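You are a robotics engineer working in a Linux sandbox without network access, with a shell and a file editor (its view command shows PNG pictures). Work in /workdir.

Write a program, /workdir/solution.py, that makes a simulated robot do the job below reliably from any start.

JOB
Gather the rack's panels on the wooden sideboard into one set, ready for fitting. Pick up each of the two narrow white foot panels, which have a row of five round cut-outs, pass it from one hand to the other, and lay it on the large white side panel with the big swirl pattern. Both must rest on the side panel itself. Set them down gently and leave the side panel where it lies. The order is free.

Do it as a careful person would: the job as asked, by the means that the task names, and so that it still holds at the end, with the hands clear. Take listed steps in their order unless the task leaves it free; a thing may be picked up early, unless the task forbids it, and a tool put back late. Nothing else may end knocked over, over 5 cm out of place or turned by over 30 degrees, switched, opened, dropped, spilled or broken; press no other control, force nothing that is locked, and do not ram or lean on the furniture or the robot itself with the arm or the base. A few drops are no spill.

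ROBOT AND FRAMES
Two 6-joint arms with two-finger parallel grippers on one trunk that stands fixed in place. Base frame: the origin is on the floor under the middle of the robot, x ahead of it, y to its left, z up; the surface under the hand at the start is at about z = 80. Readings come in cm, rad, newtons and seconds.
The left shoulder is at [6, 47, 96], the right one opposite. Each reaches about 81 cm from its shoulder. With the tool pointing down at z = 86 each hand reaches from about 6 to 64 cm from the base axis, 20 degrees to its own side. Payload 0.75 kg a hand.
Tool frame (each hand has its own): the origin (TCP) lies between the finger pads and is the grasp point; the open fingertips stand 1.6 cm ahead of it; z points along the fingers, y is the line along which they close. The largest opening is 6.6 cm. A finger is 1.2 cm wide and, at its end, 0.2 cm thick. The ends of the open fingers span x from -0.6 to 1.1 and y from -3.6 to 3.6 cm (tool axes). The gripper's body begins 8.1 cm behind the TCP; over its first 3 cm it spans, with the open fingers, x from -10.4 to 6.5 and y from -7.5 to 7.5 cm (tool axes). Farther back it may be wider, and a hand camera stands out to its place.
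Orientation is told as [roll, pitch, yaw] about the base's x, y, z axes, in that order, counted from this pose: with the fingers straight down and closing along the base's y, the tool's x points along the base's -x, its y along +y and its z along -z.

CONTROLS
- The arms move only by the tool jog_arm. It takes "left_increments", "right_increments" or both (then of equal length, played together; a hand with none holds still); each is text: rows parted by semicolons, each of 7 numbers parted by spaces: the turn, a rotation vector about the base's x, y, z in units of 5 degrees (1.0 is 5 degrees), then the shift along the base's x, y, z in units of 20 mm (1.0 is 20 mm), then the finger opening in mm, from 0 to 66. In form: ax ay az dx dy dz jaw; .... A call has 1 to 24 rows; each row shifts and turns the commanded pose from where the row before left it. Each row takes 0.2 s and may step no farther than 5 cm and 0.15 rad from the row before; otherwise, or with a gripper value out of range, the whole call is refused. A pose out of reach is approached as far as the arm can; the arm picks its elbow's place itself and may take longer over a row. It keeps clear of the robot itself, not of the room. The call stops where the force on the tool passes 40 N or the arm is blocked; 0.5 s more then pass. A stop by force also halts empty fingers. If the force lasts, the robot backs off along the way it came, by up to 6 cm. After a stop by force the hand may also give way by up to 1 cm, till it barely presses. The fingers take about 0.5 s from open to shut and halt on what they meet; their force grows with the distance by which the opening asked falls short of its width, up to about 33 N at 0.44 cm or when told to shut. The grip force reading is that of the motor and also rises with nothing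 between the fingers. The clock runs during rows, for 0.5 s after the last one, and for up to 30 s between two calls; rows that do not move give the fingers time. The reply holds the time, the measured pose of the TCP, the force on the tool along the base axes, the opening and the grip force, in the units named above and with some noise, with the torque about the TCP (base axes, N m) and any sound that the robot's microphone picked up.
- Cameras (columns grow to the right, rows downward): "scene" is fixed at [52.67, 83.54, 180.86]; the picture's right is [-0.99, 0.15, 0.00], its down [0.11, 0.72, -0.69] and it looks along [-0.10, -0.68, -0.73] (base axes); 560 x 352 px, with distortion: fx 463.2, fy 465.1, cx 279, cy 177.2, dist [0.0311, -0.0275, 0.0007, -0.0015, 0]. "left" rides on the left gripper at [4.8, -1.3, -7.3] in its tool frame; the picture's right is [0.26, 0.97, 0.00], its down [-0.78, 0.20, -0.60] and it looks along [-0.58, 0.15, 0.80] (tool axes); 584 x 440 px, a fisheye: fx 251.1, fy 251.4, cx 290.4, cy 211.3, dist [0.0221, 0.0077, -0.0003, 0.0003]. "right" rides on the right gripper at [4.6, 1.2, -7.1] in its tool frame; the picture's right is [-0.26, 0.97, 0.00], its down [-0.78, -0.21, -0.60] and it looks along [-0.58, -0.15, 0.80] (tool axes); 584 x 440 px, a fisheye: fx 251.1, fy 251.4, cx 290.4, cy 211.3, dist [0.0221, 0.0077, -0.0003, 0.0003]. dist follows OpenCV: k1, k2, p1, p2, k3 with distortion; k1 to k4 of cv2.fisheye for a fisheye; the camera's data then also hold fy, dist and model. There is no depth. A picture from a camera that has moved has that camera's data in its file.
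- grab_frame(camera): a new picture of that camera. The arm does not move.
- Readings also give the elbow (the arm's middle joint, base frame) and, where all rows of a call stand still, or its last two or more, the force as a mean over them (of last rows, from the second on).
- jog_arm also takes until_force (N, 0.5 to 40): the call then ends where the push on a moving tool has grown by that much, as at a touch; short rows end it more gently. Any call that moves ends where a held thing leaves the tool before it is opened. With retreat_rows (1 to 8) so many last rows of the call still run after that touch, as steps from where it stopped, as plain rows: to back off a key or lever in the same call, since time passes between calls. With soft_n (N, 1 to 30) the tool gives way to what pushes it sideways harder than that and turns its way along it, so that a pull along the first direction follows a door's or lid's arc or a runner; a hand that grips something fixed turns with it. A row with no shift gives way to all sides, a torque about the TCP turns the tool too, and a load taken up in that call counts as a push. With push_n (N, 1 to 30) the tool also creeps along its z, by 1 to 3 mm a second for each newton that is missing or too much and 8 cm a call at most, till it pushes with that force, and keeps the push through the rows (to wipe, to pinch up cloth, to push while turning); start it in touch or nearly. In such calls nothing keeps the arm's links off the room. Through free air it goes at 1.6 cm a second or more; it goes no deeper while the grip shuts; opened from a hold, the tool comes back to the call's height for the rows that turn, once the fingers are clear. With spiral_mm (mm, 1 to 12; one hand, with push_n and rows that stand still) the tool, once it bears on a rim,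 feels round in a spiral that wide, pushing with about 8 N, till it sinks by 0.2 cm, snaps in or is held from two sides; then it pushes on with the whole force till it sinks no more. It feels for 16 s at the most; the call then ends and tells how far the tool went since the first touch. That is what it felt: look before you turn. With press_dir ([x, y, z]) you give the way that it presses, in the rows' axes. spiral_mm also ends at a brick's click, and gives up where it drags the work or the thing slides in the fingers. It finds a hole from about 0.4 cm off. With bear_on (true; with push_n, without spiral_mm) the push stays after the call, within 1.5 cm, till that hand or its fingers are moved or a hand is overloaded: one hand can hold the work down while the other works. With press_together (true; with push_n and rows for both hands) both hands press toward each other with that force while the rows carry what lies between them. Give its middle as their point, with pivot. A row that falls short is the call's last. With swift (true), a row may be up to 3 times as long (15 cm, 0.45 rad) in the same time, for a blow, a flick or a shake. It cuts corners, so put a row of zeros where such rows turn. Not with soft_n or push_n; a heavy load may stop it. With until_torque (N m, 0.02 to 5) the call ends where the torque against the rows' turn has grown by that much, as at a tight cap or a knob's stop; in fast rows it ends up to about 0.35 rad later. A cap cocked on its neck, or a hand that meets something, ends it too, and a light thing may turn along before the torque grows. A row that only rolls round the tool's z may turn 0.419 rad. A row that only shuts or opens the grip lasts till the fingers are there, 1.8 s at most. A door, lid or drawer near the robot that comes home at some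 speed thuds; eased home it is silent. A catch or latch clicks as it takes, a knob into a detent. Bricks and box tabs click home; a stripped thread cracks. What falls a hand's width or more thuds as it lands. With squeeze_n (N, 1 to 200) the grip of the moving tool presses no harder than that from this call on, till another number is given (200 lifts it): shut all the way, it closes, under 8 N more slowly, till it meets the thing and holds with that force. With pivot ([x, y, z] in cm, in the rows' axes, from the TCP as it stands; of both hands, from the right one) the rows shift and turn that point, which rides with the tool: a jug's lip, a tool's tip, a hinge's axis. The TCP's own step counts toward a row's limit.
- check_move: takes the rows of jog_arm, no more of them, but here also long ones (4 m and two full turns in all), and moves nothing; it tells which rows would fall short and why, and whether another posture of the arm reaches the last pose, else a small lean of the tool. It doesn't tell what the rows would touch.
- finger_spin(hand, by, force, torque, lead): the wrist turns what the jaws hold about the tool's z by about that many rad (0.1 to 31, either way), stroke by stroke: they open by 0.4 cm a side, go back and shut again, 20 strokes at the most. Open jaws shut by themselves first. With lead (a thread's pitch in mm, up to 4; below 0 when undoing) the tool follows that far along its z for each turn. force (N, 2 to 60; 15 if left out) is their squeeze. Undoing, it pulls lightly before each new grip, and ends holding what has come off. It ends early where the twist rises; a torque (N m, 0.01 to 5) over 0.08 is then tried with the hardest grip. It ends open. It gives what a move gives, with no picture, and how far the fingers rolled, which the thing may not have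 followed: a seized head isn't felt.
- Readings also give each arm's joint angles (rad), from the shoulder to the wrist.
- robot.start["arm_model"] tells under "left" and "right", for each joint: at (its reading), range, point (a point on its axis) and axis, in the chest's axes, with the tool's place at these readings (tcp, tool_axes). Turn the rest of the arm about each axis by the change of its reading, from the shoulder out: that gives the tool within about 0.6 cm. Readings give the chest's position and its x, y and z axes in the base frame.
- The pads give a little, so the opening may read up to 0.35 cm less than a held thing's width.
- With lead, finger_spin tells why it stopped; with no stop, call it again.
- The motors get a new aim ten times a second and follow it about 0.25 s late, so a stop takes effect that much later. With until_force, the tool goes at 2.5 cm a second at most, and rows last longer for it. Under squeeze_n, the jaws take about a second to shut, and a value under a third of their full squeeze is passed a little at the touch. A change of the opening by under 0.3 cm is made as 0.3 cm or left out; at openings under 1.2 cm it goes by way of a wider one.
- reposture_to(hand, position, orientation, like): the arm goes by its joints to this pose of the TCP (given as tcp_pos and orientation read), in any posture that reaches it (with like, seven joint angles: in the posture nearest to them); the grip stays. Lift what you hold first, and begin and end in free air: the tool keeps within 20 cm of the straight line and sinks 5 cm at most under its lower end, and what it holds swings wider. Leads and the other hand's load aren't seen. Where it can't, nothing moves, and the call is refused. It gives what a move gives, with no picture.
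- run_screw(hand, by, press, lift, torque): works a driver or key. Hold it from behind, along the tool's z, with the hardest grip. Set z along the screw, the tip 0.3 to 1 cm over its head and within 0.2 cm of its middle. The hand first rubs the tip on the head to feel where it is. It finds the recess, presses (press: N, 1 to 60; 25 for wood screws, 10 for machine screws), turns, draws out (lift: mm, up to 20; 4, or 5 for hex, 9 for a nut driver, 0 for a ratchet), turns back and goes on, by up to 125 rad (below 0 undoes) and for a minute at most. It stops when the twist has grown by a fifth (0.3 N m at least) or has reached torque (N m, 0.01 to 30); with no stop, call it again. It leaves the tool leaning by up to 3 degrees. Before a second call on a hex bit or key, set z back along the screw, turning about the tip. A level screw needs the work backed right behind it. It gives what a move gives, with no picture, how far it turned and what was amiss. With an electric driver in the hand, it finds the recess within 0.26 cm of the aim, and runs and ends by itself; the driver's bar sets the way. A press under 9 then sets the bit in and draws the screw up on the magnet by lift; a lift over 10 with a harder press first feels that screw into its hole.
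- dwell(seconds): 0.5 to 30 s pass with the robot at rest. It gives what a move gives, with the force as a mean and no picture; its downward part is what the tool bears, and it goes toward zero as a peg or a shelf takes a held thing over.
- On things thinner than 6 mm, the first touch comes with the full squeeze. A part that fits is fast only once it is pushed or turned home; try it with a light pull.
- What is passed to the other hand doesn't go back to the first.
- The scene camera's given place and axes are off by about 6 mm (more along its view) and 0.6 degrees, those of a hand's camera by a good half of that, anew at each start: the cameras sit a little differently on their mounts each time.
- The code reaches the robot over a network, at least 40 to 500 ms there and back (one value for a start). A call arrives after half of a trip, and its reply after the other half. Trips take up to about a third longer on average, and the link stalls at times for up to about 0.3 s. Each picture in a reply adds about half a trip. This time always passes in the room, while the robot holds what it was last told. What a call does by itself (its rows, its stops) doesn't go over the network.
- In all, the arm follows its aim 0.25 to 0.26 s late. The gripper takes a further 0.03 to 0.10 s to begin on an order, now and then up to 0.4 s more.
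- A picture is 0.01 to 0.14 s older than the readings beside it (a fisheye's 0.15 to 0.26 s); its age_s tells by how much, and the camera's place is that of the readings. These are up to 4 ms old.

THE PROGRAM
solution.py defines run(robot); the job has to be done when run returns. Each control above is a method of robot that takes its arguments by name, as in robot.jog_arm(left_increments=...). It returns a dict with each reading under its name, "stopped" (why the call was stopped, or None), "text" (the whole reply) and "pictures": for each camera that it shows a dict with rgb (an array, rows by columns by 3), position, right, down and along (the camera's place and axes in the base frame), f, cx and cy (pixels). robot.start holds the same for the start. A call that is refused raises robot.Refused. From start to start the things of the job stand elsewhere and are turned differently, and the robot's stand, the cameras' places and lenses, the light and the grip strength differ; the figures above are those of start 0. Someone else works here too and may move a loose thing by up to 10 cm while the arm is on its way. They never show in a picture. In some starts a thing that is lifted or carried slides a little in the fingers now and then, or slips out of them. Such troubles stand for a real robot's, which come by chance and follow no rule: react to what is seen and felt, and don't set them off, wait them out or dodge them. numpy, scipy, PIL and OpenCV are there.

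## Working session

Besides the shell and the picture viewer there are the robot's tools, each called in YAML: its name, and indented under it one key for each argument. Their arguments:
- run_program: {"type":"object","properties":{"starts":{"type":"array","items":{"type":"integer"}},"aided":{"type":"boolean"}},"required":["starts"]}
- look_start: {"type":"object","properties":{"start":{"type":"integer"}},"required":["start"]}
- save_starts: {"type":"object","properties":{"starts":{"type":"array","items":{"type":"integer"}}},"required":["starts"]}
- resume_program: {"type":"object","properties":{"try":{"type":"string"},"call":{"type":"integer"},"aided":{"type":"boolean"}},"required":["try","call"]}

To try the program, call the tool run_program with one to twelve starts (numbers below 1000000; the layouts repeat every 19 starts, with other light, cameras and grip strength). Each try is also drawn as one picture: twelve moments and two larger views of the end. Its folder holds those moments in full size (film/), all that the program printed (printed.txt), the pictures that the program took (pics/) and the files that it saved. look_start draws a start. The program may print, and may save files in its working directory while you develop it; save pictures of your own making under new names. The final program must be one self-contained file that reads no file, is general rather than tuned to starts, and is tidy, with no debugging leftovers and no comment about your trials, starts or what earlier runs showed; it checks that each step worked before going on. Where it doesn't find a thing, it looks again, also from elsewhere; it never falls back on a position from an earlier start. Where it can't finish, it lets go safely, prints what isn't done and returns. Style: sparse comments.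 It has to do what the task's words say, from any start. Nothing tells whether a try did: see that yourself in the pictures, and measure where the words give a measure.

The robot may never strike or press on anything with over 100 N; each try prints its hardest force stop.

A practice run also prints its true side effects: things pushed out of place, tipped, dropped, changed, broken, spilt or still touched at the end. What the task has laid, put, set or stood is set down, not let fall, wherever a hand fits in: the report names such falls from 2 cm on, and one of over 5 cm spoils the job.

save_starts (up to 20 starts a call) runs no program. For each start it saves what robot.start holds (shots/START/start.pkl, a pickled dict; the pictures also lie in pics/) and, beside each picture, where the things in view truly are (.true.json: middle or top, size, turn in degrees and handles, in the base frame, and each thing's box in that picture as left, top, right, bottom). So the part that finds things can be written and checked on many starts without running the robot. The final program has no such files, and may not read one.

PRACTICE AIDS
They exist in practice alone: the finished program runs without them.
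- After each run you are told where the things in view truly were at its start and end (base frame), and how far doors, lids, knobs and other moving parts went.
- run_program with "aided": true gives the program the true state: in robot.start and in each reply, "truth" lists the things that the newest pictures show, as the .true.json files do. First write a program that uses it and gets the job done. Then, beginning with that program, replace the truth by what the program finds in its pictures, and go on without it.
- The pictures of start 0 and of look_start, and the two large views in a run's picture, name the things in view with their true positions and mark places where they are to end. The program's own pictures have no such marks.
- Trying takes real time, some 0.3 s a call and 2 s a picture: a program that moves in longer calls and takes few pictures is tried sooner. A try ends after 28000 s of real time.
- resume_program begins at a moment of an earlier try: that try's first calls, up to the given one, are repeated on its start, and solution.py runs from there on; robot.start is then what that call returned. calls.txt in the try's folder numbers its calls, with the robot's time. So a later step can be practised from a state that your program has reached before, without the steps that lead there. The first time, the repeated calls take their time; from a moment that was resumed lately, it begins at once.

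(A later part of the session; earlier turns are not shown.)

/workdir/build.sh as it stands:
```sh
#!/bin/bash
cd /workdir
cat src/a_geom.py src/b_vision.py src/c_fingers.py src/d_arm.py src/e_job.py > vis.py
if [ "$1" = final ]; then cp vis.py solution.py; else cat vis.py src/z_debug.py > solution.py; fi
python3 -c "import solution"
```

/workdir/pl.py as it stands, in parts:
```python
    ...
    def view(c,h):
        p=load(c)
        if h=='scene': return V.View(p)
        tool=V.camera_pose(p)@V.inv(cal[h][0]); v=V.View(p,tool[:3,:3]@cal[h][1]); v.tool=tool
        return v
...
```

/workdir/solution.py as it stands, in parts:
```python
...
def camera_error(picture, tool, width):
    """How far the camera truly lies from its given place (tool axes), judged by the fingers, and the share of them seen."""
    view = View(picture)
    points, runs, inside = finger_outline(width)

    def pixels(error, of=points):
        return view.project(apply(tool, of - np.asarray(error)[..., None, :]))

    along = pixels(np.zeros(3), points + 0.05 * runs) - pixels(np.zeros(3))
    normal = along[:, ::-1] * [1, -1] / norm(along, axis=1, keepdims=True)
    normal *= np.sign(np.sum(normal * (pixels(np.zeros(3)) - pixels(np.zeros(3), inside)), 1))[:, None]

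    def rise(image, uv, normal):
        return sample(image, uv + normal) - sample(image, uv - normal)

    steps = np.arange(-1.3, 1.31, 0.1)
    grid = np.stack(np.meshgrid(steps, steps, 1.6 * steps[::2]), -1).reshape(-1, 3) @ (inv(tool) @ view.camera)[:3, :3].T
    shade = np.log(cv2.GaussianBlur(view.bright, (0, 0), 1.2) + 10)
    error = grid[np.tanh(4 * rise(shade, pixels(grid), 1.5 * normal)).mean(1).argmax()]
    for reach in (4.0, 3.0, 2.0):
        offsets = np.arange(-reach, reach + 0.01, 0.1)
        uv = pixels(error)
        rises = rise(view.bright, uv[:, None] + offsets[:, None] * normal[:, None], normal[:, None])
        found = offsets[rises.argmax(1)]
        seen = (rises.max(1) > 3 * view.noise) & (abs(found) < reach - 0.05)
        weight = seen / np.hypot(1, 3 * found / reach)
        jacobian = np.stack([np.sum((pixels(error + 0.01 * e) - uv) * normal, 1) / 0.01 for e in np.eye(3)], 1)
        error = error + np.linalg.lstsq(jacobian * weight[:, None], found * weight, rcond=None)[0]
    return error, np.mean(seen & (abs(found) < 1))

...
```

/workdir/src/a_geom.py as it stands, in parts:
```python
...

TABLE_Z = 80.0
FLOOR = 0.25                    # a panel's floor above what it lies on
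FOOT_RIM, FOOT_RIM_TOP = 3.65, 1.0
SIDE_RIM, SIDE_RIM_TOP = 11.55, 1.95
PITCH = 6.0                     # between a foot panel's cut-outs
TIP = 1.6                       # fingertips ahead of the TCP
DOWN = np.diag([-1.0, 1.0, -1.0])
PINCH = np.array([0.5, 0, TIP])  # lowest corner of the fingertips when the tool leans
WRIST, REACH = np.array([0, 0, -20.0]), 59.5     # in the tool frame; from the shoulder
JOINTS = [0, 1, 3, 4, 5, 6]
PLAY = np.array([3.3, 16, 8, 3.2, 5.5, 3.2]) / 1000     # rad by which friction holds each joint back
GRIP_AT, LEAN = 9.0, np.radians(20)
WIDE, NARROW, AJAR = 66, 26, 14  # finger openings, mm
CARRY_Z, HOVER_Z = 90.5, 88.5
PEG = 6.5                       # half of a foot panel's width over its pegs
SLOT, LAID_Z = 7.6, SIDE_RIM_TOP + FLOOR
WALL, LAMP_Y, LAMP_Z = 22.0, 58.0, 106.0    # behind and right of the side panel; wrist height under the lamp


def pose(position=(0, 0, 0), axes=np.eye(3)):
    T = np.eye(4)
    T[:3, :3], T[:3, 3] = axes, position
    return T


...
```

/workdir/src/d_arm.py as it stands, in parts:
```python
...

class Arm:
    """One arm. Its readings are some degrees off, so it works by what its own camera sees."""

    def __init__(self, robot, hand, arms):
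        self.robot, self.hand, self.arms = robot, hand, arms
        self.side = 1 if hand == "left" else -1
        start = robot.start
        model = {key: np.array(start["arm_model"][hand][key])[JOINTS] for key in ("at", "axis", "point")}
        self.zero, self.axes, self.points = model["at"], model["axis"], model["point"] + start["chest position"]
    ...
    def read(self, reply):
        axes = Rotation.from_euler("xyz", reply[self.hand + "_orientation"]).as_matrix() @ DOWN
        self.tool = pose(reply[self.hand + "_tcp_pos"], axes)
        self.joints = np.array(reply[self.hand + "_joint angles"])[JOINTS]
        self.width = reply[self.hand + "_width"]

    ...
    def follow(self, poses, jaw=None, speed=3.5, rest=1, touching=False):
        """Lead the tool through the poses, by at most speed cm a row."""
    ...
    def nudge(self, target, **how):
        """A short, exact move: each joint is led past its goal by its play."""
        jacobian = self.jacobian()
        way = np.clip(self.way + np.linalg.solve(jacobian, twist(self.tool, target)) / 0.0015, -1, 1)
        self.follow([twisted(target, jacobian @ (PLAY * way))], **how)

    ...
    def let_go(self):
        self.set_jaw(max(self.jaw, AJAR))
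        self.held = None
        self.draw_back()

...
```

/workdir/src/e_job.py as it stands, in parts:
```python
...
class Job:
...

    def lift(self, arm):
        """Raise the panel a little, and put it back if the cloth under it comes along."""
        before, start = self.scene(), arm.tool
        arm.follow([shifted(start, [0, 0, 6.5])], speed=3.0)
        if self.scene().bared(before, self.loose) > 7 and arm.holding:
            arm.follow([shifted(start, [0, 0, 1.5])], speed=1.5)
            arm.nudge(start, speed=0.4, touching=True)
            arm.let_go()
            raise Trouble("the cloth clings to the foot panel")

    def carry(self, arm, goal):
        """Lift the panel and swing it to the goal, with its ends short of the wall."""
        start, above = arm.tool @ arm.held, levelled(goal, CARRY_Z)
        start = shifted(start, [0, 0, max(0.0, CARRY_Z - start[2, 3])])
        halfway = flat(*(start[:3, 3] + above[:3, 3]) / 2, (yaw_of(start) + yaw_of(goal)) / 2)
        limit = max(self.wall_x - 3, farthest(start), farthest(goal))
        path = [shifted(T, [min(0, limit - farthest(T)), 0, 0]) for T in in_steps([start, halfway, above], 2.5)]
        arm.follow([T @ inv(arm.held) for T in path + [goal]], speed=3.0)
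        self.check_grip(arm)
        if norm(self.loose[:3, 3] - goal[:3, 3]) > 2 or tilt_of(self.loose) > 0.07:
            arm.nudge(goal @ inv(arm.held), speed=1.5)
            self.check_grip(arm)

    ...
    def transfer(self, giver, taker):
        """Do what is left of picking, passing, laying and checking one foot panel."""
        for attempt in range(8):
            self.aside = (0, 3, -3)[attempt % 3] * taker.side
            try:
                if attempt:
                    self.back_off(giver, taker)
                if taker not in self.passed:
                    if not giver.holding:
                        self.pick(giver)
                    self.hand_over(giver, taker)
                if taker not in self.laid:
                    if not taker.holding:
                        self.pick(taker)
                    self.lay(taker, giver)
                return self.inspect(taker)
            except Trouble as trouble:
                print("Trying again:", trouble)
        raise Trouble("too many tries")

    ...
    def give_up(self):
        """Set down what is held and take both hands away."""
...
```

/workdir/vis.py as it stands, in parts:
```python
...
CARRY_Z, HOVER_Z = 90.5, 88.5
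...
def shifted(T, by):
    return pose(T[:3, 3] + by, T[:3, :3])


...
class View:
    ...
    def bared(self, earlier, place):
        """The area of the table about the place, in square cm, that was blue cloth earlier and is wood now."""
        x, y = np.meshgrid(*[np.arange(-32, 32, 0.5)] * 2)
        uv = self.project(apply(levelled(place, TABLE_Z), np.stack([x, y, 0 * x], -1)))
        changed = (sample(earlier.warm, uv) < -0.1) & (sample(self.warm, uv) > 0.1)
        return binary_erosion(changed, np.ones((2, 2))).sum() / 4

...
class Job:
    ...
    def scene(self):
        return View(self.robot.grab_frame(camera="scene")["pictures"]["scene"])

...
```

run_program:
  starts: [117,136,212,250]
  aided: true

```text
start 117: the program ran to its end; ended at 189 s after 113 calls; force stops 0; side effects: none; picture: runs/052_start117/film.png
truly, at the start (base frame, cm): white foot panel middle [53.0, 25.5, 81.4], turned 90.0 degrees; white side panel middle [53.0, 0.0, 81.5], turned -180.0 degrees; white foot panel middle [47.3, -33.1, 81.5], turned -123.0 degrees; blue liner cloth middle [53.0, -33.8, 80.1], its own corners [[66.2, -58.6, 80.1], [65.8, -10.7, 80.1], [40.1, -9.7, 80.1], [40.5, -57.6, 80.1]], 100% lying open; top sideboard drawer middle [47.4, -20.0, 63.1], slid to 0.0 (shut 0.0, open 28.8)
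truly, at the end (base frame, cm): white foot panel middle [53.3, -7.5, 83.7], turned -90.0 degrees; white side panel middle [52.9, 0.0, 81.5], turned -180.0 degrees; white foot panel middle [53.2, 7.9, 83.6], turned 90.0 degrees; blue liner cloth middle [53.0, -33.8, 80.1], its own corners [[66.2, -58.7, 80.1], [65.8, -10.7, 80.1], [40.1, -9.7, 80.1], [40.5, -57.6, 80.1]], 100% lying open; tape measure middle [65.0, 43.1, 83.3], turned -180.0 degrees; desk lamp plug middle [73.8, -59.0, 93.0], turned -90.0 degrees; top sideboard drawer middle [47.4, -20.0, 63.1], slid to 0.0 (shut 0.0, open 28.8); desk lamp cord middle [71.0, -68.6, 81.7]; desk lamp middle [54.0, -76.0, 102.8], turned -120.0 degrees
truly, parts that move: top sideboard drawer slides from 0 (shut) to 288 (open) mm: 0 at the start, 0 to 0 on the way, 0 at the end; left sideboard door turns from 0 (shut) to 108 (open) degrees: 0 at the start, 0 to 0 on the way, 0 at the end
#113 Both foot panels lie on the side panel.
#113 END t 188.7 calls 113

start 136: the program ran to its end; ended at 224 s after 111 calls; force stops 0; side effects: none; picture: runs/052_start136/film.png
truly, at the start (base frame, cm): white foot panel middle [53.0, 25.5, 81.4], turned 90.0 degrees; white side panel middle [53.0, 0.0, 81.5], turned -180.0 degrees; white foot panel middle [47.3, -33.1, 81.5], turned -123.0 degrees; blue liner cloth middle [53.0, -33.8, 80.1], its own corners [[66.2, -58.6, 80.1], [65.8, -10.7, 80.1], [40.1, -9.7, 80.1], [40.5, -57.6, 80.1]], 100% lying open
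truly, at the end (base frame, cm): white foot panel middle [53.5, -7.7, 83.7], turned -91.0 degrees; white side panel middle [52.9, 0.0, 81.5], turned -180.0 degrees; white foot panel middle [52.8, 8.0, 83.6], turned 90.0 degrees; blue liner cloth middle [53.7, -33.4, 80.2], its own corners [[68.5, -56.3, 80.1], [65.8, -10.6, 80.1], [40.1, -9.7, 80.1], [42.8, -57.6, 80.1]], 100% lying open; tape measure middle [65.0, 43.1, 83.3], turned -180.0 degrees; desk lamp plug middle [73.8, -59.0, 93.0], turned -90.0 degrees; top sideboard drawer middle [47.4, -20.0, 63.1], slid to 0.0 (shut 0.0, open 28.8); desk lamp cord middle [71.0, -68.6, 81.7]; desk lamp middle [54.0, -76.0, 102.8], turned -120.0 degrees
truly, parts that move: top sideboard drawer slides from 0 (shut) to 288 (open) mm: 0 at the start, 0 to 0 on the way, 0 at the end; left sideboard door turns from 0 (shut) to 108 (open) degrees: 0 at the start, 0 to 0 on the way, 0 at the end
#111 Both foot panels lie on the side panel.
#111 END t 224.0 calls 111

start 212: the program ran to its end; ended at 209 s after 111 calls; force stops 0; side effects: none; picture: runs/052_start212/film.png
truly, at the start (base frame, cm): white foot panel middle [53.0, 25.5, 81.4], turned 90.0 degrees; white side panel middle [53.0, 0.0, 81.5], turned 180.0 degrees; white foot panel middle [47.3, -33.1, 81.5], turned -123.0 degrees; blue liner cloth middle [53.0, -33.9, 80.1], its own corners [[66.2, -58.6, 80.1], [65.8, -10.7, 80.1], [40.1, -9.7, 80.1], [40.5, -57.6, 80.1]], 100% lying open; top sideboard drawer middle [47.4, -20.0, 63.1], slid to 0.0 (shut 0.0, open 28.8); tape measure middle [65.0, 43.0, 83.3], turned 180.0 degrees
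truly, at the end (base frame, cm): white foot panel middle [53.3, -7.8, 83.7], turned -91.0 degrees; white side panel middle [52.9, 0.0, 81.5], turned 180.0 degrees; white foot panel middle [53.2, 8.1, 83.6], turned 90.0 degrees; blue liner cloth middle [53.0, -33.9, 80.1], its own corners [[66.2, -58.7, 80.1], [65.8, -10.7, 80.1], [40.1, -9.7, 80.1], [40.5, -57.6, 80.1]], 100% lying open; tape measure middle [65.0, 43.0, 83.3], turned 180.0 degrees; desk lamp plug middle [73.8, -59.0, 93.0], turned -90.0 degrees; top sideboard drawer middle [47.4, -20.0, 63.1], slid to 0.0 (shut 0.0, open 28.8); desk lamp cord middle [71.0, -68.7, 81.7]; desk lamp middle [54.0, -76.0, 102.8], turned -120.0 degrees
truly, parts that move: top sideboard drawer slides from 0 (shut) to 288 (open) mm: 0 at the start, 0 to 0 on the way, 0 at the end; left sideboard door turns from 0 (shut) to 108 (open) degrees: 0 at the start, 0 to 0 on the way, 0 at the end
#111 Both foot panels lie on the side panel.
#111 END t 208.9 calls 111

start 250: the program ran to its end; ended at 227 s after 113 calls; force stops 0; side effects: none; picture: runs/052_start250/film.png
truly, at the start (base frame, cm): white foot panel middle [53.0, 25.5, 81.4], turned 90.0 degrees; white side panel middle [53.0, 0.0, 81.5], turned 180.0 degrees; white foot panel middle [47.3, -33.1, 81.5], turned -123.0 degrees; blue liner cloth middle [53.0, -33.9, 80.1], its own corners [[66.2, -58.6, 80.1], [65.8, -10.7, 80.1], [40.1, -9.7, 80.1], [40.5, -57.6, 80.1]], 100% lying open; top sideboard drawer middle [47.4, -20.0, 63.1], slid to 0.0 (shut 0.0, open 28.8)
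truly, at the end (base frame, cm): white foot panel middle [53.6, -7.6, 83.7], turned -91.0 degrees; white side panel middle [53.0, 0.1, 81.5], turned -180.0 degrees; white foot panel middle [53.0, 8.1, 83.6], turned 90.0 degrees; blue liner cloth middle [53.0, -33.8, 80.1], its own corners [[66.2, -58.7, 80.1], [65.8, -10.7, 80.1], [40.1, -9.7, 80.1], [40.4, -57.5, 80.1]], 100% lying open; tape measure middle [65.0, 43.0, 83.3], turned 180.0 degrees; desk lamp plug middle [73.8, -59.0, 93.0], turned -90.0 degrees; top sideboard drawer middle [47.4, -20.0, 63.1], slid to 0.0 (shut 0.0, open 28.8); desk lamp cord middle [71.0, -68.7, 81.7]; desk lamp middle [54.0, -76.0, 102.8], turned -120.0 degrees
truly, parts that move: top sideboard drawer slides from 0 (shut) to 288 (open) mm: 0 at the start, 0 to 0 on the way, 0 at the end; left sideboard door turns from 0 (shut) to 108 (open) degrees: 0 at the start, 0 to 0 on the way, 0 at the end
#113 Both foot panels lie on the side panel.
#113 END t 226.9 calls 113
```

```bash
cd /workdir && grep -H -E "BARED" runs/052*/log.txt | cut -c6-; grep -E "CLOTH|BARED" runs/052_start136/log.txt
```

```text
052_start117/log.txt:      BARED 0.0
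052_start117/log.txt:      BARED 0.0
052_start136/log.txt:      BARED 0.0
052_start136/log.txt:      BARED 4.75
052_start212/log.txt:      BARED 0.0
052_start212/log.txt:      BARED 0.0
052_start250/log.txt:      BARED 0.0
052_start250/log.txt:      BARED 0.0
      CLOTH [([53.0, -33.8, 80.1], 80.2)]
      BARED 0.0
      CLOTH [([53.1, -33.8, 80.1], 80.3)]
      CLOTH [([53.6, -33.4, 80.8], 85.3)]
      BARED 4.75
      CLOTH [([53.7, -33.4, 80.2], 82.2)]
```

run_program:
  starts: [79,155,174,193,231]
  aided: true

```text
start 79: the program ran to its end; ended at 310 s after 180 calls; force stops 0; side effects: basket liner was pushed out of place; picture: runs/053_start79/film.png
truly, at the start (base frame, cm): white foot panel middle [53.0, 25.5, 81.4], turned 90.0 degrees; white side panel middle [53.0, 0.0, 81.5], turned -180.0 degrees; white foot panel middle [47.3, -33.1, 81.5], turned -123.0 degrees; blue liner cloth middle [53.0, -33.8, 80.1], its own corners [[66.2, -58.6, 80.1], [65.8, -10.7, 80.1], [40.1, -9.7, 80.1], [40.5, -57.6, 80.1]], 100% lying open; top sideboard drawer middle [47.4, -20.0, 63.1], slid to 0.0 (shut 0.0, open 28.8)
truly, at the end (base frame, cm): white foot panel middle [51.6, -1.7, 83.6], turned -85.0 degrees; white side panel middle [50.4, 6.0, 81.5], turned -175.0 degrees; white foot panel middle [53.3, 7.5, 85.2], turned 89.0 degrees; tape measure middle [65.0, 43.1, 83.3], turned -180.0 degrees; desk lamp plug middle [73.8, -59.0, 93.0], turned -90.0 degrees; blue liner cloth middle [44.5, 4.0, 82.4], its own corners [[46.9, 12.8, 80.4], [60.0, -0.8, 82.6], [40.1, -9.7, 80.1], [52.1, 1.6, 83.8]], 38% lying open; top sideboard drawer middle [47.4, -20.0, 63.1], slid to 0.0 (shut 0.0, open 28.8); desk lamp cord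 middle [71.0, -68.6, 81.7]; desk lamp middle [54.0, -76.0, 102.8], turned -120.0 degrees
truly, parts that move: top sideboard drawer slides from 0 (shut) to 288 (open) mm: 0 at the start, 0 to 0 on the way, 0 at the end; left sideboard door turns from 0 (shut) to 108 (open) degrees: 0 at the start, 0 to 0 on the way, 0 at the end
#82 Trying again: the cloth clings to the foot panel
#128 Trying again: the side panel does not show
#133 Trying again: the side panel does not show
#138 Trying again: the side panel does not show
#143 Trying again: the side panel does not show
#148 Trying again: the side panel does not show
#153 Trying again: the side panel does not show
#158 Trying again: the side panel does not show
#180 Not done (too many tries): 1 of the 2 foot panels still to be laid.
#180 END t 309.5 calls 180

start 155: the program ran to its end; ended at 202 s after 117 calls; force stops 0; side effects: none; picture: runs/053_start155/film.png
truly, at the start (base frame, cm): white foot panel middle [53.0, 25.5, 81.4], turned 90.0 degrees; white side panel middle [53.0, 0.0, 81.5], turned 180.0 degrees; white foot panel middle [47.3, -33.1, 81.5], turned -123.0 degrees; blue liner cloth middle [53.0, -33.9, 80.1], its own corners [[66.2, -58.6, 80.1], [65.8, -10.7, 80.1], [40.1, -9.7, 80.1], [40.5, -57.6, 80.1]], 100% lying open; top sideboard drawer middle [47.4, -20.0, 63.1], slid to 0.0 (shut 0.0, open 28.8); tape measure middle [65.0, 43.0, 83.3], turned 180.0 degrees
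truly, at the end (base frame, cm): white foot panel middle [53.4, -7.7, 83.7], turned -91.0 degrees; white side panel middle [53.0, 0.0, 81.5], turned -180.0 degrees; white foot panel middle [53.0, 8.2, 83.6], turned 89.0 degrees; blue liner cloth middle [53.0, -33.8, 80.1], its own corners [[66.2, -58.7, 80.1], [65.8, -10.7, 80.1], [40.1, -9.7, 80.1], [40.5, -57.5, 80.1]], 100% lying open; tape measure middle [65.0, 43.0, 83.3], turned 180.0 degrees; desk lamp plug middle [73.8, -59.0, 93.0], turned -90.0 degrees; top sideboard drawer middle [47.4, -20.0, 63.1], slid to 0.0 (shut 0.0, open 28.8); desk lamp cord middle [71.0, -68.7, 81.7]; desk lamp middle [54.0, -76.0, 102.8], turned -120.0 degrees
truly, parts that move: top sideboard drawer slides from 0 (shut) to 288 (open) mm: 0 at the start, 0 to 0 on the way, 0 at the end; left sideboard door turns from 0 (shut) to 108 (open) degrees: 0 at the start, 0 to 0 on the way, 0 at the end
#117 Both foot panels lie on the side panel.
#117 END t 202.2 calls 117

start 174: the program ran to its end; ended at 301 s after 178 calls; force stops 0; side effects: basket liner was pushed out of place; picture: runs/053_start174/film.png
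truly, at the start (base frame, cm): white foot panel middle [53.0, 25.5, 81.4], turned 90.0 degrees; white side panel middle [53.0, 0.0, 81.5], turned 180.0 degrees; white foot panel middle [47.3, -33.1, 81.5], turned -123.0 degrees; blue liner cloth middle [53.0, -33.9, 80.1], its own corners [[66.2, -58.6, 80.1], [65.8, -10.7, 80.1], [40.1, -9.7, 80.1], [40.5, -57.6, 80.1]], 100% lying open; top sideboard drawer middle [47.4, -20.0, 63.1], slid to 0.0 (shut 0.0, open 28.8); tape measure middle [65.0, 43.0, 83.3], turned 180.0 degrees
truly, at the end (base frame, cm): white foot panel middle [50.7, -2.1, 83.6], turned -85.0 degrees; white side panel middle [50.2, 6.1, 81.5], turned -176.0 degrees; white foot panel middle [52.5, 7.7, 85.0], turned 88.0 degrees; tape measure middle [65.0, 43.0, 83.3], turned 180.0 degrees; desk lamp plug middle [73.8, -59.0, 93.0], turned -90.0 degrees; blue liner cloth middle [43.9, 4.2, 82.4], its own corners [[45.5, 13.0, 80.4], [59.2, -0.1, 82.6], [40.1, -9.8, 80.1], [51.9, 3.0, 83.3]], 38% lying open; desk lamp cord middle [71.0, -68.7, 81.7]; desk lamp middle [54.0, -76.0, 102.8], turned -120.0 degrees
truly, parts that move: top sideboard drawer slides from 0 (shut) to 288 (open) mm: 0 at the start, 0 to 0 on the way, 0 at the end; left sideboard door turns from 0 (shut) to 108 (open) degrees: 0 at the start, 0 to 0 on the way, 0 at the end; middle sideboard drawer slides from 0 (shut) to 288 (open) mm: 0 at the start, 0 to 0 on the way, 0 at the end
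#78 Trying again: the cloth clings to the foot panel
#124 Trying again: the side panel does not show
#129 Trying again: the side panel does not show
#134 Trying again: the side panel does not show
#139 Trying again: the side panel does not show
#144 Trying again: the side panel does not show
#149 Trying again: the side panel does not show
#154 Trying again: the side panel does not show
#178 Not done (too many tries): 1 of the 2 foot panels still to be laid.
#178 END t 300.6 calls 178

start 193: the program ran to its end; ended at 203 s after 119 calls; force stops 0; side effects: none; picture: runs/053_start193/film.png
truly, at the start (base frame, cm): white foot panel middle [53.0, 25.5, 81.4], turned 90.0 degrees; white side panel middle [53.0, 0.0, 81.5], turned 180.0 degrees; white foot panel middle [47.3, -33.1, 81.5], turned -123.0 degrees; blue liner cloth middle [53.0, -33.9, 80.1], its own corners [[66.2, -58.6, 80.1], [65.8, -10.7, 80.1], [40.1, -9.7, 80.1], [40.5, -57.6, 80.1]], 100% lying open; tape measure middle [65.0, 43.0, 83.3], turned 180.0 degrees
truly, at the end (base frame, cm): white foot panel middle [53.8, -7.6, 83.7], turned -91.0 degrees; white side panel middle [53.0, 0.1, 81.5], turned -180.0 degrees; white foot panel middle [53.2, 8.0, 83.6], turned 90.0 degrees; blue liner cloth middle [53.0, -33.9, 80.1], its own corners [[66.2, -58.6, 80.1], [65.8, -10.7, 80.1], [40.1, -9.7, 80.1], [40.5, -57.6, 80.1]], 100% lying open; tape measure middle [65.0, 43.0, 83.3], turned 180.0 degrees; desk lamp plug middle [73.8, -59.0, 93.0], turned -90.0 degrees; top sideboard drawer middle [47.4, -20.0, 63.1], slid to 0.0 (shut 0.0, open 28.8); desk lamp cord middle [71.0, -68.7, 81.7]; desk lamp middle [54.0, -76.0, 102.8], turned -120.0 degrees
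truly, parts that move: top sideboard drawer slides from 0 (shut) to 288 (open) mm: 0 at the start, 0 to 0 on the way, 0 at the end; left sideboard door turns from 0 (shut) to 108 (open) degrees: 0 at the start, 0 to 0 on the way, 0 at the end
#119 Both foot panels lie on the side panel.
#119 END t 203.4 calls 119

start 231: the program ran to its end; ended at 328 s after 158 calls; force stops 0; side effects: basket liner was pushed out of place; picture: runs/053_start231/film.png
truly, at the start (base frame, cm): white foot panel middle [53.0, 25.5, 81.4], turned 90.0 degrees; white side panel middle [53.0, 0.0, 81.5], turned -180.0 degrees; white foot panel middle [47.3, -33.1, 81.5], turned -123.0 degrees; blue liner cloth middle [53.0, -33.8, 80.1], its own corners [[66.2, -58.6, 80.1], [65.8, -10.7, 80.1], [40.1, -9.7, 80.1], [40.5, -57.6, 80.1]], 100% lying open
truly, at the end (base frame, cm): white foot panel middle [50.8, -2.1, 83.6], turned -89.0 degrees; white side panel middle [50.2, 5.6, 81.5], turned -175.0 degrees; white foot panel middle [53.7, 8.0, 85.0], turned 87.0 degrees; tape measure middle [65.0, 43.1, 83.3], turned -180.0 degrees; desk lamp plug middle [73.8, -59.0, 93.0], turned -90.0 degrees; blue liner cloth middle [44.0, 3.2, 82.4], its own corners [[46.7, 11.3, 80.4], [60.2, -1.9, 82.6], [40.1, -9.7, 80.1], [53.1, 2.3, 83.7]], 39% lying open; top sideboard drawer middle [47.4, -20.0, 63.1], slid to 0.0 (shut 0.0, open 28.8); desk lamp cord middle [71.0, -68.6, 81.7]
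truly, parts that move: top sideboard drawer slides from 0 (shut) to 288 (open) mm: 0 at the start, 0 to 0 on the way, 0 at the end; left sideboard door turns from 0 (shut) to 108 (open) degrees: 0 at the start, 0 to 0 on the way, 0 at the end
#98 Trying again: the side panel does not show
#103 Trying again: the side panel does not show
#108 Trying again: the side panel does not show
#113 Trying again: the side panel does not show
#118 Trying again: the side panel does not show
#123 Trying again: the side panel does not show
#128 Trying again: the side panel does not show
#133 Trying again: the side panel does not show
#158 Not done (too many tries): 1 of the 2 foot panels still to be laid.
#158 END t 327.6 calls 158
```

```bash
cd /workdir && for s in 79 174 231; do echo $s; grep -E "CLOTH|BARED|Trying" runs/053_start$s/log.txt | sed -E 's/ +/ /g' | head -14 | tr '\n' '|'; echo; done; python3 - <<'E'
import cv2,glob,numpy as np
ims=[]
for s,k in ((79,(2,3,4,5)),(231,(2,3))):
    f=[x for x in sorted(glob.glob('runs/053_start%d/pics/*scene.png'%s)) if '/000_' not in x]
    ims+=[cv2.resize(cv2.imread(f[i])[40:220,170:400],None,fx=2,fy=2,interpolation=cv2.INTER_CUBIC) for i in k]
cv2.imwrite('tmp/a.png',np.vstack([np.hstack(ims[0::2]),np.hstack(ims[1::2])]))
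E
```

```text
79
 CLOTH [([53.0, -33.8, 80.1], 80.2)]| BARED 0.0| CLOTH [([53.1, -33.8, 80.1], 80.7)]| CLOTH [([53.6, -33.3, 80.8], 85.6)]| BARED 11.75|Trying again: the cloth clings to the foot panel| CLOTH [([54.1, -33.2, 80.2], 83.1)]| CLOTH [([54.0, -33.1, 80.6], 85.6)]| BARED 0.0| CLOTH [([49.0, 3.6, 84.8], 92.2)]| CLOTH [([48.9, 3.7, 84.8], 92.2)]| CLOTH [([48.8, 3.7, 84.7], 92.2)]| CLOTH [([48.8, 3.8, 84.6], 92.1)]| CLOTH [([48.7, 3.8, 84.5], 91.7)]|
174
 CLOTH [([53.0, -33.9, 80.1], 80.2)]| BARED 0.0| CLOTH [([53.0, -33.8, 80.1], 80.3)]| CLOTH [([53.5, -33.3, 80.7], 85.5)]| BARED 8.25|Trying again: the cloth clings to the foot panel| CLOTH [([53.8, -33.3, 80.1], 82.5)]| CLOTH [([53.8, -33.3, 80.1], 82.4)]| CLOTH [([53.9, -33.3, 80.1], 82.4)]| CLOTH [([53.9, -33.2, 80.7], 85.5)]| BARED 0.0| CLOTH [([48.9, 3.5, 84.9], 92.3)]| CLOTH [([48.8, 3.6, 84.8], 92.3)]| CLOTH [([48.7, 3.7, 84.8], 92.3)]|
231
 CLOTH [([53.0, -33.8, 80.1], 80.2)]| BARED 0.0| CLOTH [([53.0, -33.8, 80.1], 80.3)]| CLOTH [([53.1, -33.8, 80.1], 80.6)]| CLOTH [([53.4, -33.4, 80.3], 83.7)]| BARED 3.5| CLOTH [([49.0, 0.6, 84.2], 90.7)]| CLOTH [([49.0, 0.6, 84.2], 90.6)]| CLOTH [([49.0, 0.7, 84.2], 90.6)]| CLOTH [([49.0, 0.7, 84.1], 90.5)]| CLOTH [([48.9, 0.7, 84.1], 90.4)]| CLOTH [([44.3, 2.7, 83.4], 90.1)]| CLOTH [([44.2, 2.7, 83.4], 90.0)]|Trying again: the side panel does not show|
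```

View /workdir/tmp/a.png

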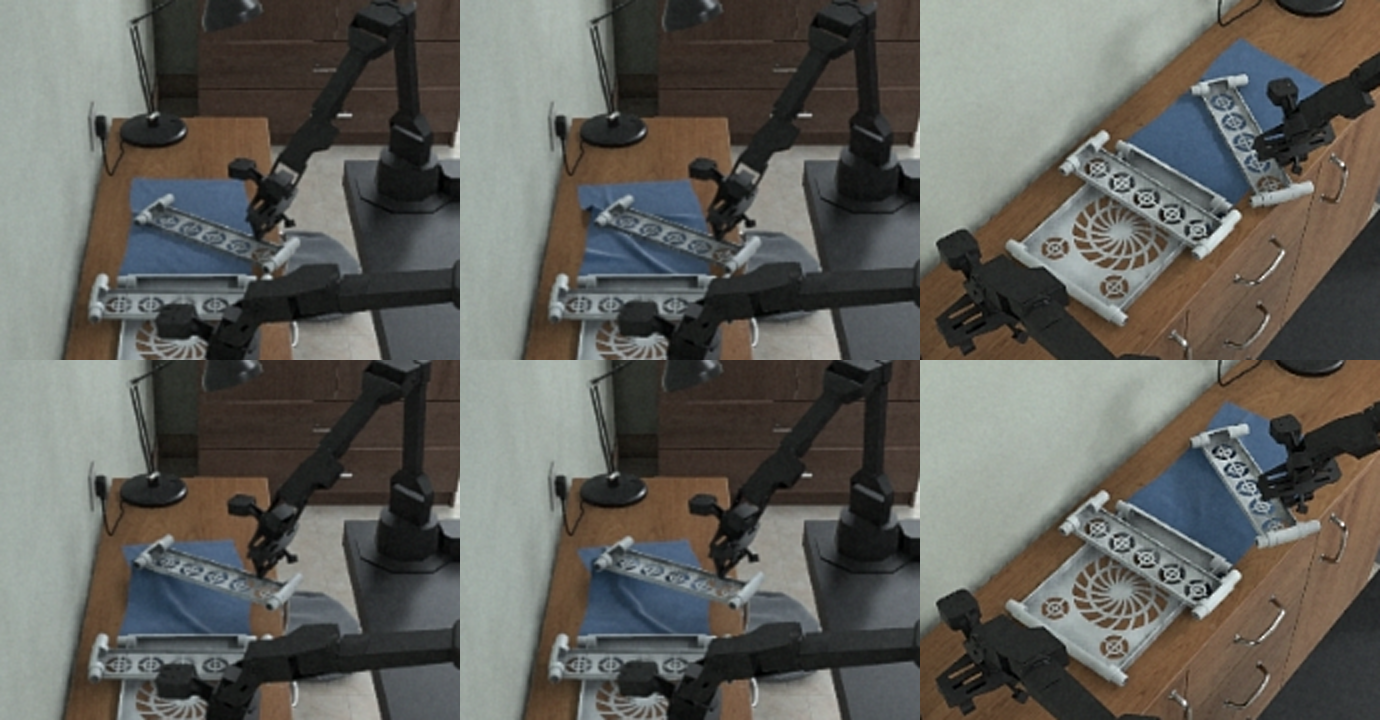

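```bash
cd /workdir && python3 - <<'E'
s=open('src/e_job.py').read()
a=s.index('    def lift(self, arm):'); b=s.index('    def carry(self')
s=s[:a]+'''    def lift(self, arm):
        """Raise the panel, and put it back if the cloth under it comes along."""
        before, start = self.scene(), arm.tool
        above = shifted(start, [0, 0, max(0.0, CARRY_Z - self.loose[2, 3])])
        arm.follow([above, shifted(above, [0, -4 * arm.side, 0])], speed=3.0)
        if arm.holding and self.scene().bared(before, self.loose) > 18:
            arm.follow([above, shifted(start, [0, 0, 1.5])], speed=1.5)
            arm.nudge(start, speed=0.4, touching=True)
            arm.let_go()
            raise Stuck("the cloth clings to the foot panel")

'''+s[b:]
s=s.replace('''    except Trouble as trouble:
        job.give_up()''','''    except (Trouble, Stuck) as trouble:
        job.give_up()''')
s=s.replace('"""Lift the panel and swing it to the goal, with its ends short of the wall."""','"""Swing the panel to the goal at carrying height, with its ends short of the wall."""')
open('src/e_job.py','w').write(s)
s=open('src/d_arm.py').read()
s=s.replace('''class Arm:''','''class Stuck(Exception):
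    """The job cannot go on without doing harm."""


class Arm:''')
open('src/d_arm.py','w').write(s)
E
./build.sh; rm -f log.txt
```

```text
(no output)
```

run_program:
  starts: [79,174,231,136]
  aided: true

```text
start 79: the program ran to its end; ended at 145 s after 88 calls; force stops 0; side effects: none; picture: runs/054_start79/film.png
truly, at the start (base frame, cm): white foot panel middle [53.0, 25.5, 81.4], turned 90.0 degrees; white side panel middle [53.0, 0.0, 81.5], turned -180.0 degrees; white foot panel middle [47.3, -33.1, 81.5], turned -123.0 degrees; blue liner cloth middle [53.0, -33.8, 80.1], its own corners [[66.2, -58.6, 80.1], [65.8, -10.7, 80.1], [40.1, -9.7, 80.1], [40.5, -57.6, 80.1]], 100% lying open; top sideboard drawer middle [47.4, -20.0, 63.1], slid to 0.0 (shut 0.0, open 28.8)
truly, at the end (base frame, cm): white foot panel middle [53.5, -7.5, 83.7], turned -91.0 degrees; white side panel middle [52.9, 0.0, 81.5], turned -180.0 degrees; white foot panel middle [47.3, -33.0, 81.8], turned -123.0 degrees; blue liner cloth middle [54.8, -31.8, 80.2], its own corners [[72.2, -42.8, 80.1], [65.8, -10.7, 80.1], [40.1, -9.7, 80.1], [50.2, -55.6, 80.1]], 86% lying open; tape measure middle [65.0, 43.1, 83.3], turned -180.0 degrees; desk lamp plug middle [73.8, -59.0, 93.0], turned -90.0 degrees; top sideboard drawer middle [47.4, -20.0, 63.1], slid to 0.0 (shut 0.0, open 28.8); desk lamp cord middle [71.0, -68.6, 81.7]; desk lamp middle [54.0, -76.0, 102.8], turned -120.0 degrees
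truly, parts that move: top sideboard drawer slides from 0 (shut) to 288 (open) mm: 0 at the start, 0 to 0 on the way, 0 at the end; left sideboard door turns from 0 (shut) to 108 (open) degrees: 0 at the start, 0 to 0 on the way, 0 at the end
#88 Not done (the cloth clings to the foot panel): 1 of the 2 foot panels still to be laid.
#88 END t 145.2 calls 88

start 174: the program ran to its end; ended at 199 s after 113 calls; force stops 0; side effects: none; picture: runs/054_start174/film.png
truly, at the start (base frame, cm): white foot panel middle [53.0, 25.5, 81.4], turned 90.0 degrees; white side panel middle [53.0, 0.0, 81.5], turned 180.0 degrees; white foot panel middle [47.3, -33.1, 81.5], turned -123.0 degrees; blue liner cloth middle [53.0, -33.9, 80.1], its own corners [[66.2, -58.6, 80.1], [65.8, -10.7, 80.1], [40.1, -9.7, 80.1], [40.5, -57.6, 80.1]], 100% lying open; top sideboard drawer middle [47.4, -20.0, 63.1], slid to 0.0 (shut 0.0, open 28.8); tape measure middle [65.0, 43.0, 83.3], turned 180.0 degrees
truly, at the end (base frame, cm): white foot panel middle [53.4, -7.9, 83.7], turned -91.0 degrees; white side panel middle [53.0, 0.0, 81.5], turned -180.0 degrees; white foot panel middle [53.2, 7.7, 83.6], turned 89.0 degrees; blue liner cloth middle [53.0, -33.8, 80.1], its own corners [[66.2, -58.7, 80.1], [65.8, -10.7, 80.1], [40.1, -9.7, 80.1], [40.4, -57.5, 80.1]], 100% lying open; tape measure middle [65.0, 43.0, 83.3], turned 180.0 degrees; desk lamp plug middle [73.8, -59.0, 93.0], turned -90.0 degrees; top sideboard drawer middle [47.4, -20.0, 63.1], slid to 0.0 (shut 0.0, open 28.8); desk lamp cord middle [71.0, -68.7, 81.7]; desk lamp middle [54.0, -76.0, 102.8], turned -120.0 degrees
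truly, parts that move: top sideboard drawer slides from 0 (shut) to 288 (open) mm: 0 at the start, 0 to 0 on the way, 0 at the end; left sideboard door turns from 0 (shut) to 108 (open) degrees: 0 at the start, 0 to 0 on the way, 0 at the end
#113 Both foot panels lie on the side panel.
#113 END t 198.9 calls 113

start 231: the program ran to its end; ended at 169 s after 88 calls; force stops 0; side effects: none; picture: runs/054_start231/film.png
truly, at the start (base frame, cm): white foot panel middle [53.0, 25.5, 81.4], turned 90.0 degrees; white side panel middle [53.0, 0.0, 81.5], turned -180.0 degrees; white foot panel middle [47.3, -33.1, 81.5], turned -123.0 degrees; blue liner cloth middle [53.0, -33.8, 80.1], its own corners [[66.2, -58.6, 80.1], [65.8, -10.7, 80.1], [40.1, -9.7, 80.1], [40.5, -57.6, 80.1]], 100% lying open
truly, at the end (base frame, cm): white foot panel middle [53.7, -8.0, 83.7], turned -91.0 degrees; white side panel middle [53.0, 0.0, 81.5], turned -180.0 degrees; white foot panel middle [47.2, -33.5, 81.9], turned -123.0 degrees; blue liner cloth middle [55.1, -31.6, 80.3], its own corners [[72.0, -42.0, 80.1], [65.8, -10.6, 80.1], [40.1, -9.7, 80.1], [51.1, -55.5, 80.1]], 85% lying open; tape measure middle [65.0, 43.1, 83.3], turned -180.0 degrees; desk lamp plug middle [73.8, -59.0, 93.0], turned -90.0 degrees; top sideboard drawer middle [47.4, -20.0, 63.1], slid to 0.0 (shut 0.0, open 28.8); desk lamp cord middle [71.0, -68.6, 81.7]; desk lamp middle [54.0, -76.0, 102.8], turned -120.0 degrees
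truly, parts that move: top sideboard drawer slides from 0 (shut) to 288 (open) mm: 0 at the start, 0 to 0 on the way, 0 at the end; left sideboard door turns from 0 (shut) to 108 (open) degrees: 0 at the start, 0 to 0 on the way, 0 at the end
#88 Not done (the cloth clings to the foot panel): 1 of the 2 foot panels still to be laid.
#88 END t 168.6 calls 88

start 136: the program ran to its end; ended at 159 s after 86 calls; force stops 0; side effects: none; picture: runs/054_start136/film.png
truly, at the start (base frame, cm): white foot panel middle [53.0, 25.5, 81.4], turned 90.0 degrees; white side panel middle [53.0, 0.0, 81.5], turned -180.0 degrees; white foot panel middle [47.3, -33.1, 81.5], turned -123.0 degrees; blue liner cloth middle [53.0, -33.8, 80.1], its own corners [[66.2, -58.6, 80.1], [65.8, -10.7, 80.1], [40.1, -9.7, 80.1], [40.5, -57.6, 80.1]], 100% lying open
truly, at the end (base frame, cm): white foot panel middle [53.3, -8.0, 83.7], turned -90.0 degrees; white side panel middle [53.0, 0.0, 81.5], turned -180.0 degrees; white foot panel middle [47.3, -32.8, 81.9], turned -123.0 degrees; blue liner cloth middle [55.1, -31.6, 80.3], its own corners [[72.3, -41.5, 80.1], [65.8, -10.7, 80.1], [40.1, -9.9, 80.1], [51.2, -55.4, 80.1]], 84% lying open; tape measure middle [65.0, 43.1, 83.3], turned -180.0 degrees; desk lamp plug middle [73.8, -59.0, 93.0], turned -90.0 degrees; top sideboard drawer middle [47.4, -20.0, 63.1], slid to 0.0 (shut 0.0, open 28.8); desk lamp cord middle [71.0, -68.6, 81.7]; desk lamp middle [54.0, -76.0, 102.8], turned -120.0 degrees
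truly, parts that move: top sideboard drawer slides from 0 (shut) to 288 (open) mm: 0 at the start, 0 to 0 on the way, 0 at the end; left sideboard door turns from 0 (shut) to 108 (open) degrees: 0 at the start, 0 to 0 on the way, 0 at the end
#86 Not done (the cloth clings to the foot panel): 1 of the 2 foot panels still to be laid.
#86 END t 159.2 calls 86
```

```bash
cd /workdir && grep -h BARED runs/054*/log.txt | tr -d ' \n'; echo; ./build.sh final && wc -l solution.py && grep -n -i -E "debug|truth|start [0-9]|trial|open\(|pickle|#" solution.py | head -40; awk 'length>122' solution.py | wc -l; python3 -m pyflakes solution.py 2>&1 | head; sed -n 98,108p solution.py; grep -n -B3 -A3 "^def finger_outline\|^class Trouble" solution.py
```

```text
BARED0.0BARED112.0BARED0.0BARED0.0BARED0.0BARED31.25BARED0.0BARED66.75
885 solution.py
13:FLOOR = 0.25                    # a panel's floor above what it lies on
16:PITCH = 6.0                     # between a foot panel's cut-outs
17:TIP = 1.6                       # fingertips ahead of the TCP
19:PINCH = np.array([0.5, 0, TIP])  # lowest corner of the fingertips when the tool leans
20:WRIST, REACH = np.array([0, 0, -20.0]), 59.5     # in the tool frame; from the shoulder
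22:PLAY = np.array([3.3, 16, 8, 3.2, 5.5, 3.2]) / 1000     # rad by which friction holds each joint back
24:WIDE, NARROW, AJAR = 66, 26, 14  # finger openings, mm
26:PEG = 6.5                       # half of a foot panel's width over its pegs
28:WALL, LAMP_Y, LAMP_Z = 22.0, 58.0, 106.0    # behind and right of the side panel; wrist height under the lamp
104:# ---------------------------------------------------------------- panel models
185:# ---------------------------------------------------------------- pictures
209:        self.sharp = 16 if self.fisheye else 1      # pixels per cm from which an edge counts in full
480:        self.sag = np.zeros(6)      # from the tool to its command, apart from friction
481:        self.way = np.zeros(6)      # -1 to 1: where each joint's command stands in its play
484:        self.held = None            # pose of the held panel in the tool frame
606:# ---------------------------------------------------------------- the job
627:        self.passed = set()         # hands that have been passed their foot panel
628:        self.laid = {}              # by the hand that laid it: a foot panel in the side panel's frame
629:        self.loose = None           # last known pose of the foot panel in work
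630:        self.aside = 0.0            # a repeated step is done and seen from another place
632:    # ------------------------------------------------------------ finding
690:    # ------------------------------------------------------------ taking
772:    # ------------------------------------------------------------ laying
819:    # ------------------------------------------------------------ the whole
1
python3.13: No module named pyflakes
    for a, b in zip(poses, poses[1:]):
        whole = twist(a, b)
        count = int(max(norm(whole[:3]), 30 * norm(whole[3:])) / size) + 1
        path += [twisted(a, whole * (k + 1) / count) for k in range(count)]
    return path

# ---------------------------------------------------------------- panel models

def wheel(x, y, wide=1.0, tall=1.0):
    """Depth inside the holes of one round cut-out; negative on the plastic."""
    r = np.hypot(x / wide, y / tall)
414-                fit = other
415-        return None if fit is None else facing(fit.T, expected[:3, 0])
416-
417:def finger_outline(width):
418-    """Points on the edges of both fingers, their directions, and a point inside each (tool frame)."""
419-    near, far = np.array([0.5, 0, TIP]), np.array([-0.5, 0, TIP])
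420-    lines = [(near + [0, 0.18, 0], np.array([0.362, 0.97, -2.0]), np.linspace(0.1, 1, 14)),
--
457-        error = error + np.linalg.lstsq(jacobian * weight[:, None], found * weight, rcond=None)[0]
458-    return error, np.mean(seen & (abs(found) < 1))
459-
460:class Trouble(Exception):
461-    """A step did not work out."""
462-
463-
```

```bash
cd /workdir && python3 - <<'E'
s=open('src/a_geom.py').read()
a=s.index('TABLE_Z = 80.0'); b=s.index('\n\ndef pose(')
s=s[:a]+'''TABLE_Z = 80.0
FLOOR = 0.25  # a panel's floor above what it lies on
FOOT_RIM, FOOT_RIM_TOP = 3.65, 1.0
SIDE_RIM, SIDE_RIM_TOP = 11.55, 1.95
PITCH = 6.0  # between a foot panel's cut-outs
PEG = 6.5  # half of a foot panel's width over its pegs
WALL, LAMP_Y, LAMP_Z = 22.0, 58.0, 106.0  # behind and right of the side panel; wrist height under the lamp

TIP = 1.6  # fingertips ahead of the TCP
DOWN = np.diag([-1.0, 1.0, -1.0])
PINCH = np.array([0.5, 0, TIP])  # lowest corner of the fingertips when the tool leans
WRIST, REACH = np.array([0, 0, -20.0]), 59.5  # in the tool frame; from the shoulder
JOINTS = [0, 1, 3, 4, 5, 6]
PLAY = np.array([3.3, 16, 8, 3.2, 5.5, 3.2]) / 1000  # rad by which friction holds each joint back

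GRIP_AT, LEAN = 9.0, np.radians(20)
WIDE, NARROW, AJAR = 66, 26, 14  # finger openings, mm
CARRY_Z, HOVER_Z = 90.5, 88.5
SLOT, LAID_Z = 7.6, SIDE_RIM_TOP + FLOOR
'''+s[b:]
open('src/a_geom.py','w').write(s)
for f,head in (('a_geom',''),('b_vision',''),('c_fingers',''),('d_arm','# ---------------------------------------------------------------- the arms\n\n'),('e_job','')):
    s=open('src/%s.py'%f).read().strip('\n')
    s=s.replace('''"""How far the camera truly lies from its given place (tool axes), judged by the fingers, and the share of them seen."""''','''"""How far the camera lies from its given place (tool axes), judged by the fingers; the share of them seen."""''')
    s=s.replace('''    grid = np.stack(np.meshgrid(steps, steps, 1.6 * steps[::2]), -1).reshape(-1, 3) @ (inv(tool) @ view.camera)[:3, :3].T
''','''    axes = (inv(tool) @ view.camera)[:3, :3]
    grid = np.stack(np.meshgrid(steps, steps, 1.6 * steps[::2]), -1).reshape(-1, 3) @ axes.T
''')
    open('src/%s.py'%f,'w').write(('' if f=='a_geom' else '\n\n')+head+s+'\n')
E
./build.sh final; awk 'length>120' solution.py; grep -n -B3 -A2 "^# -----\|^def finger_outline" solution.py | head -50; cp solution.py tmp/final_v2.py
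```

```text
104-    return path
105-
106-
107:# ---------------------------------------------------------------- panel models
108-
109-def wheel(x, y, wide=1.0, tall=1.0):
--
185-    return kernel / abs(kernel).sum()
186-
187-
188:# ---------------------------------------------------------------- pictures
189-
190-def camera_pose(picture):
--
418-        return None if fit is None else facing(fit.T, expected[:3, 0])
419-
420-
421:def finger_outline(width):
422-    """Points on the edges of both fingers, their directions, and a point inside each (tool frame)."""
423-    near, far = np.array([0.5, 0, TIP]), np.array([-0.5, 0, TIP])
--
463-    return error, np.mean(seen & (abs(found) < 1))
464-
465-
466:# ---------------------------------------------------------------- the arms
467-
468-class Trouble(Exception):
--
611-        return np.array([x + GRIP_AT + height * np.tan(LEAN), y - self.side * FOOT_RIM, height])
612-
613-
614:# ---------------------------------------------------------------- the job
615-
616-def rests_well(laid):
```

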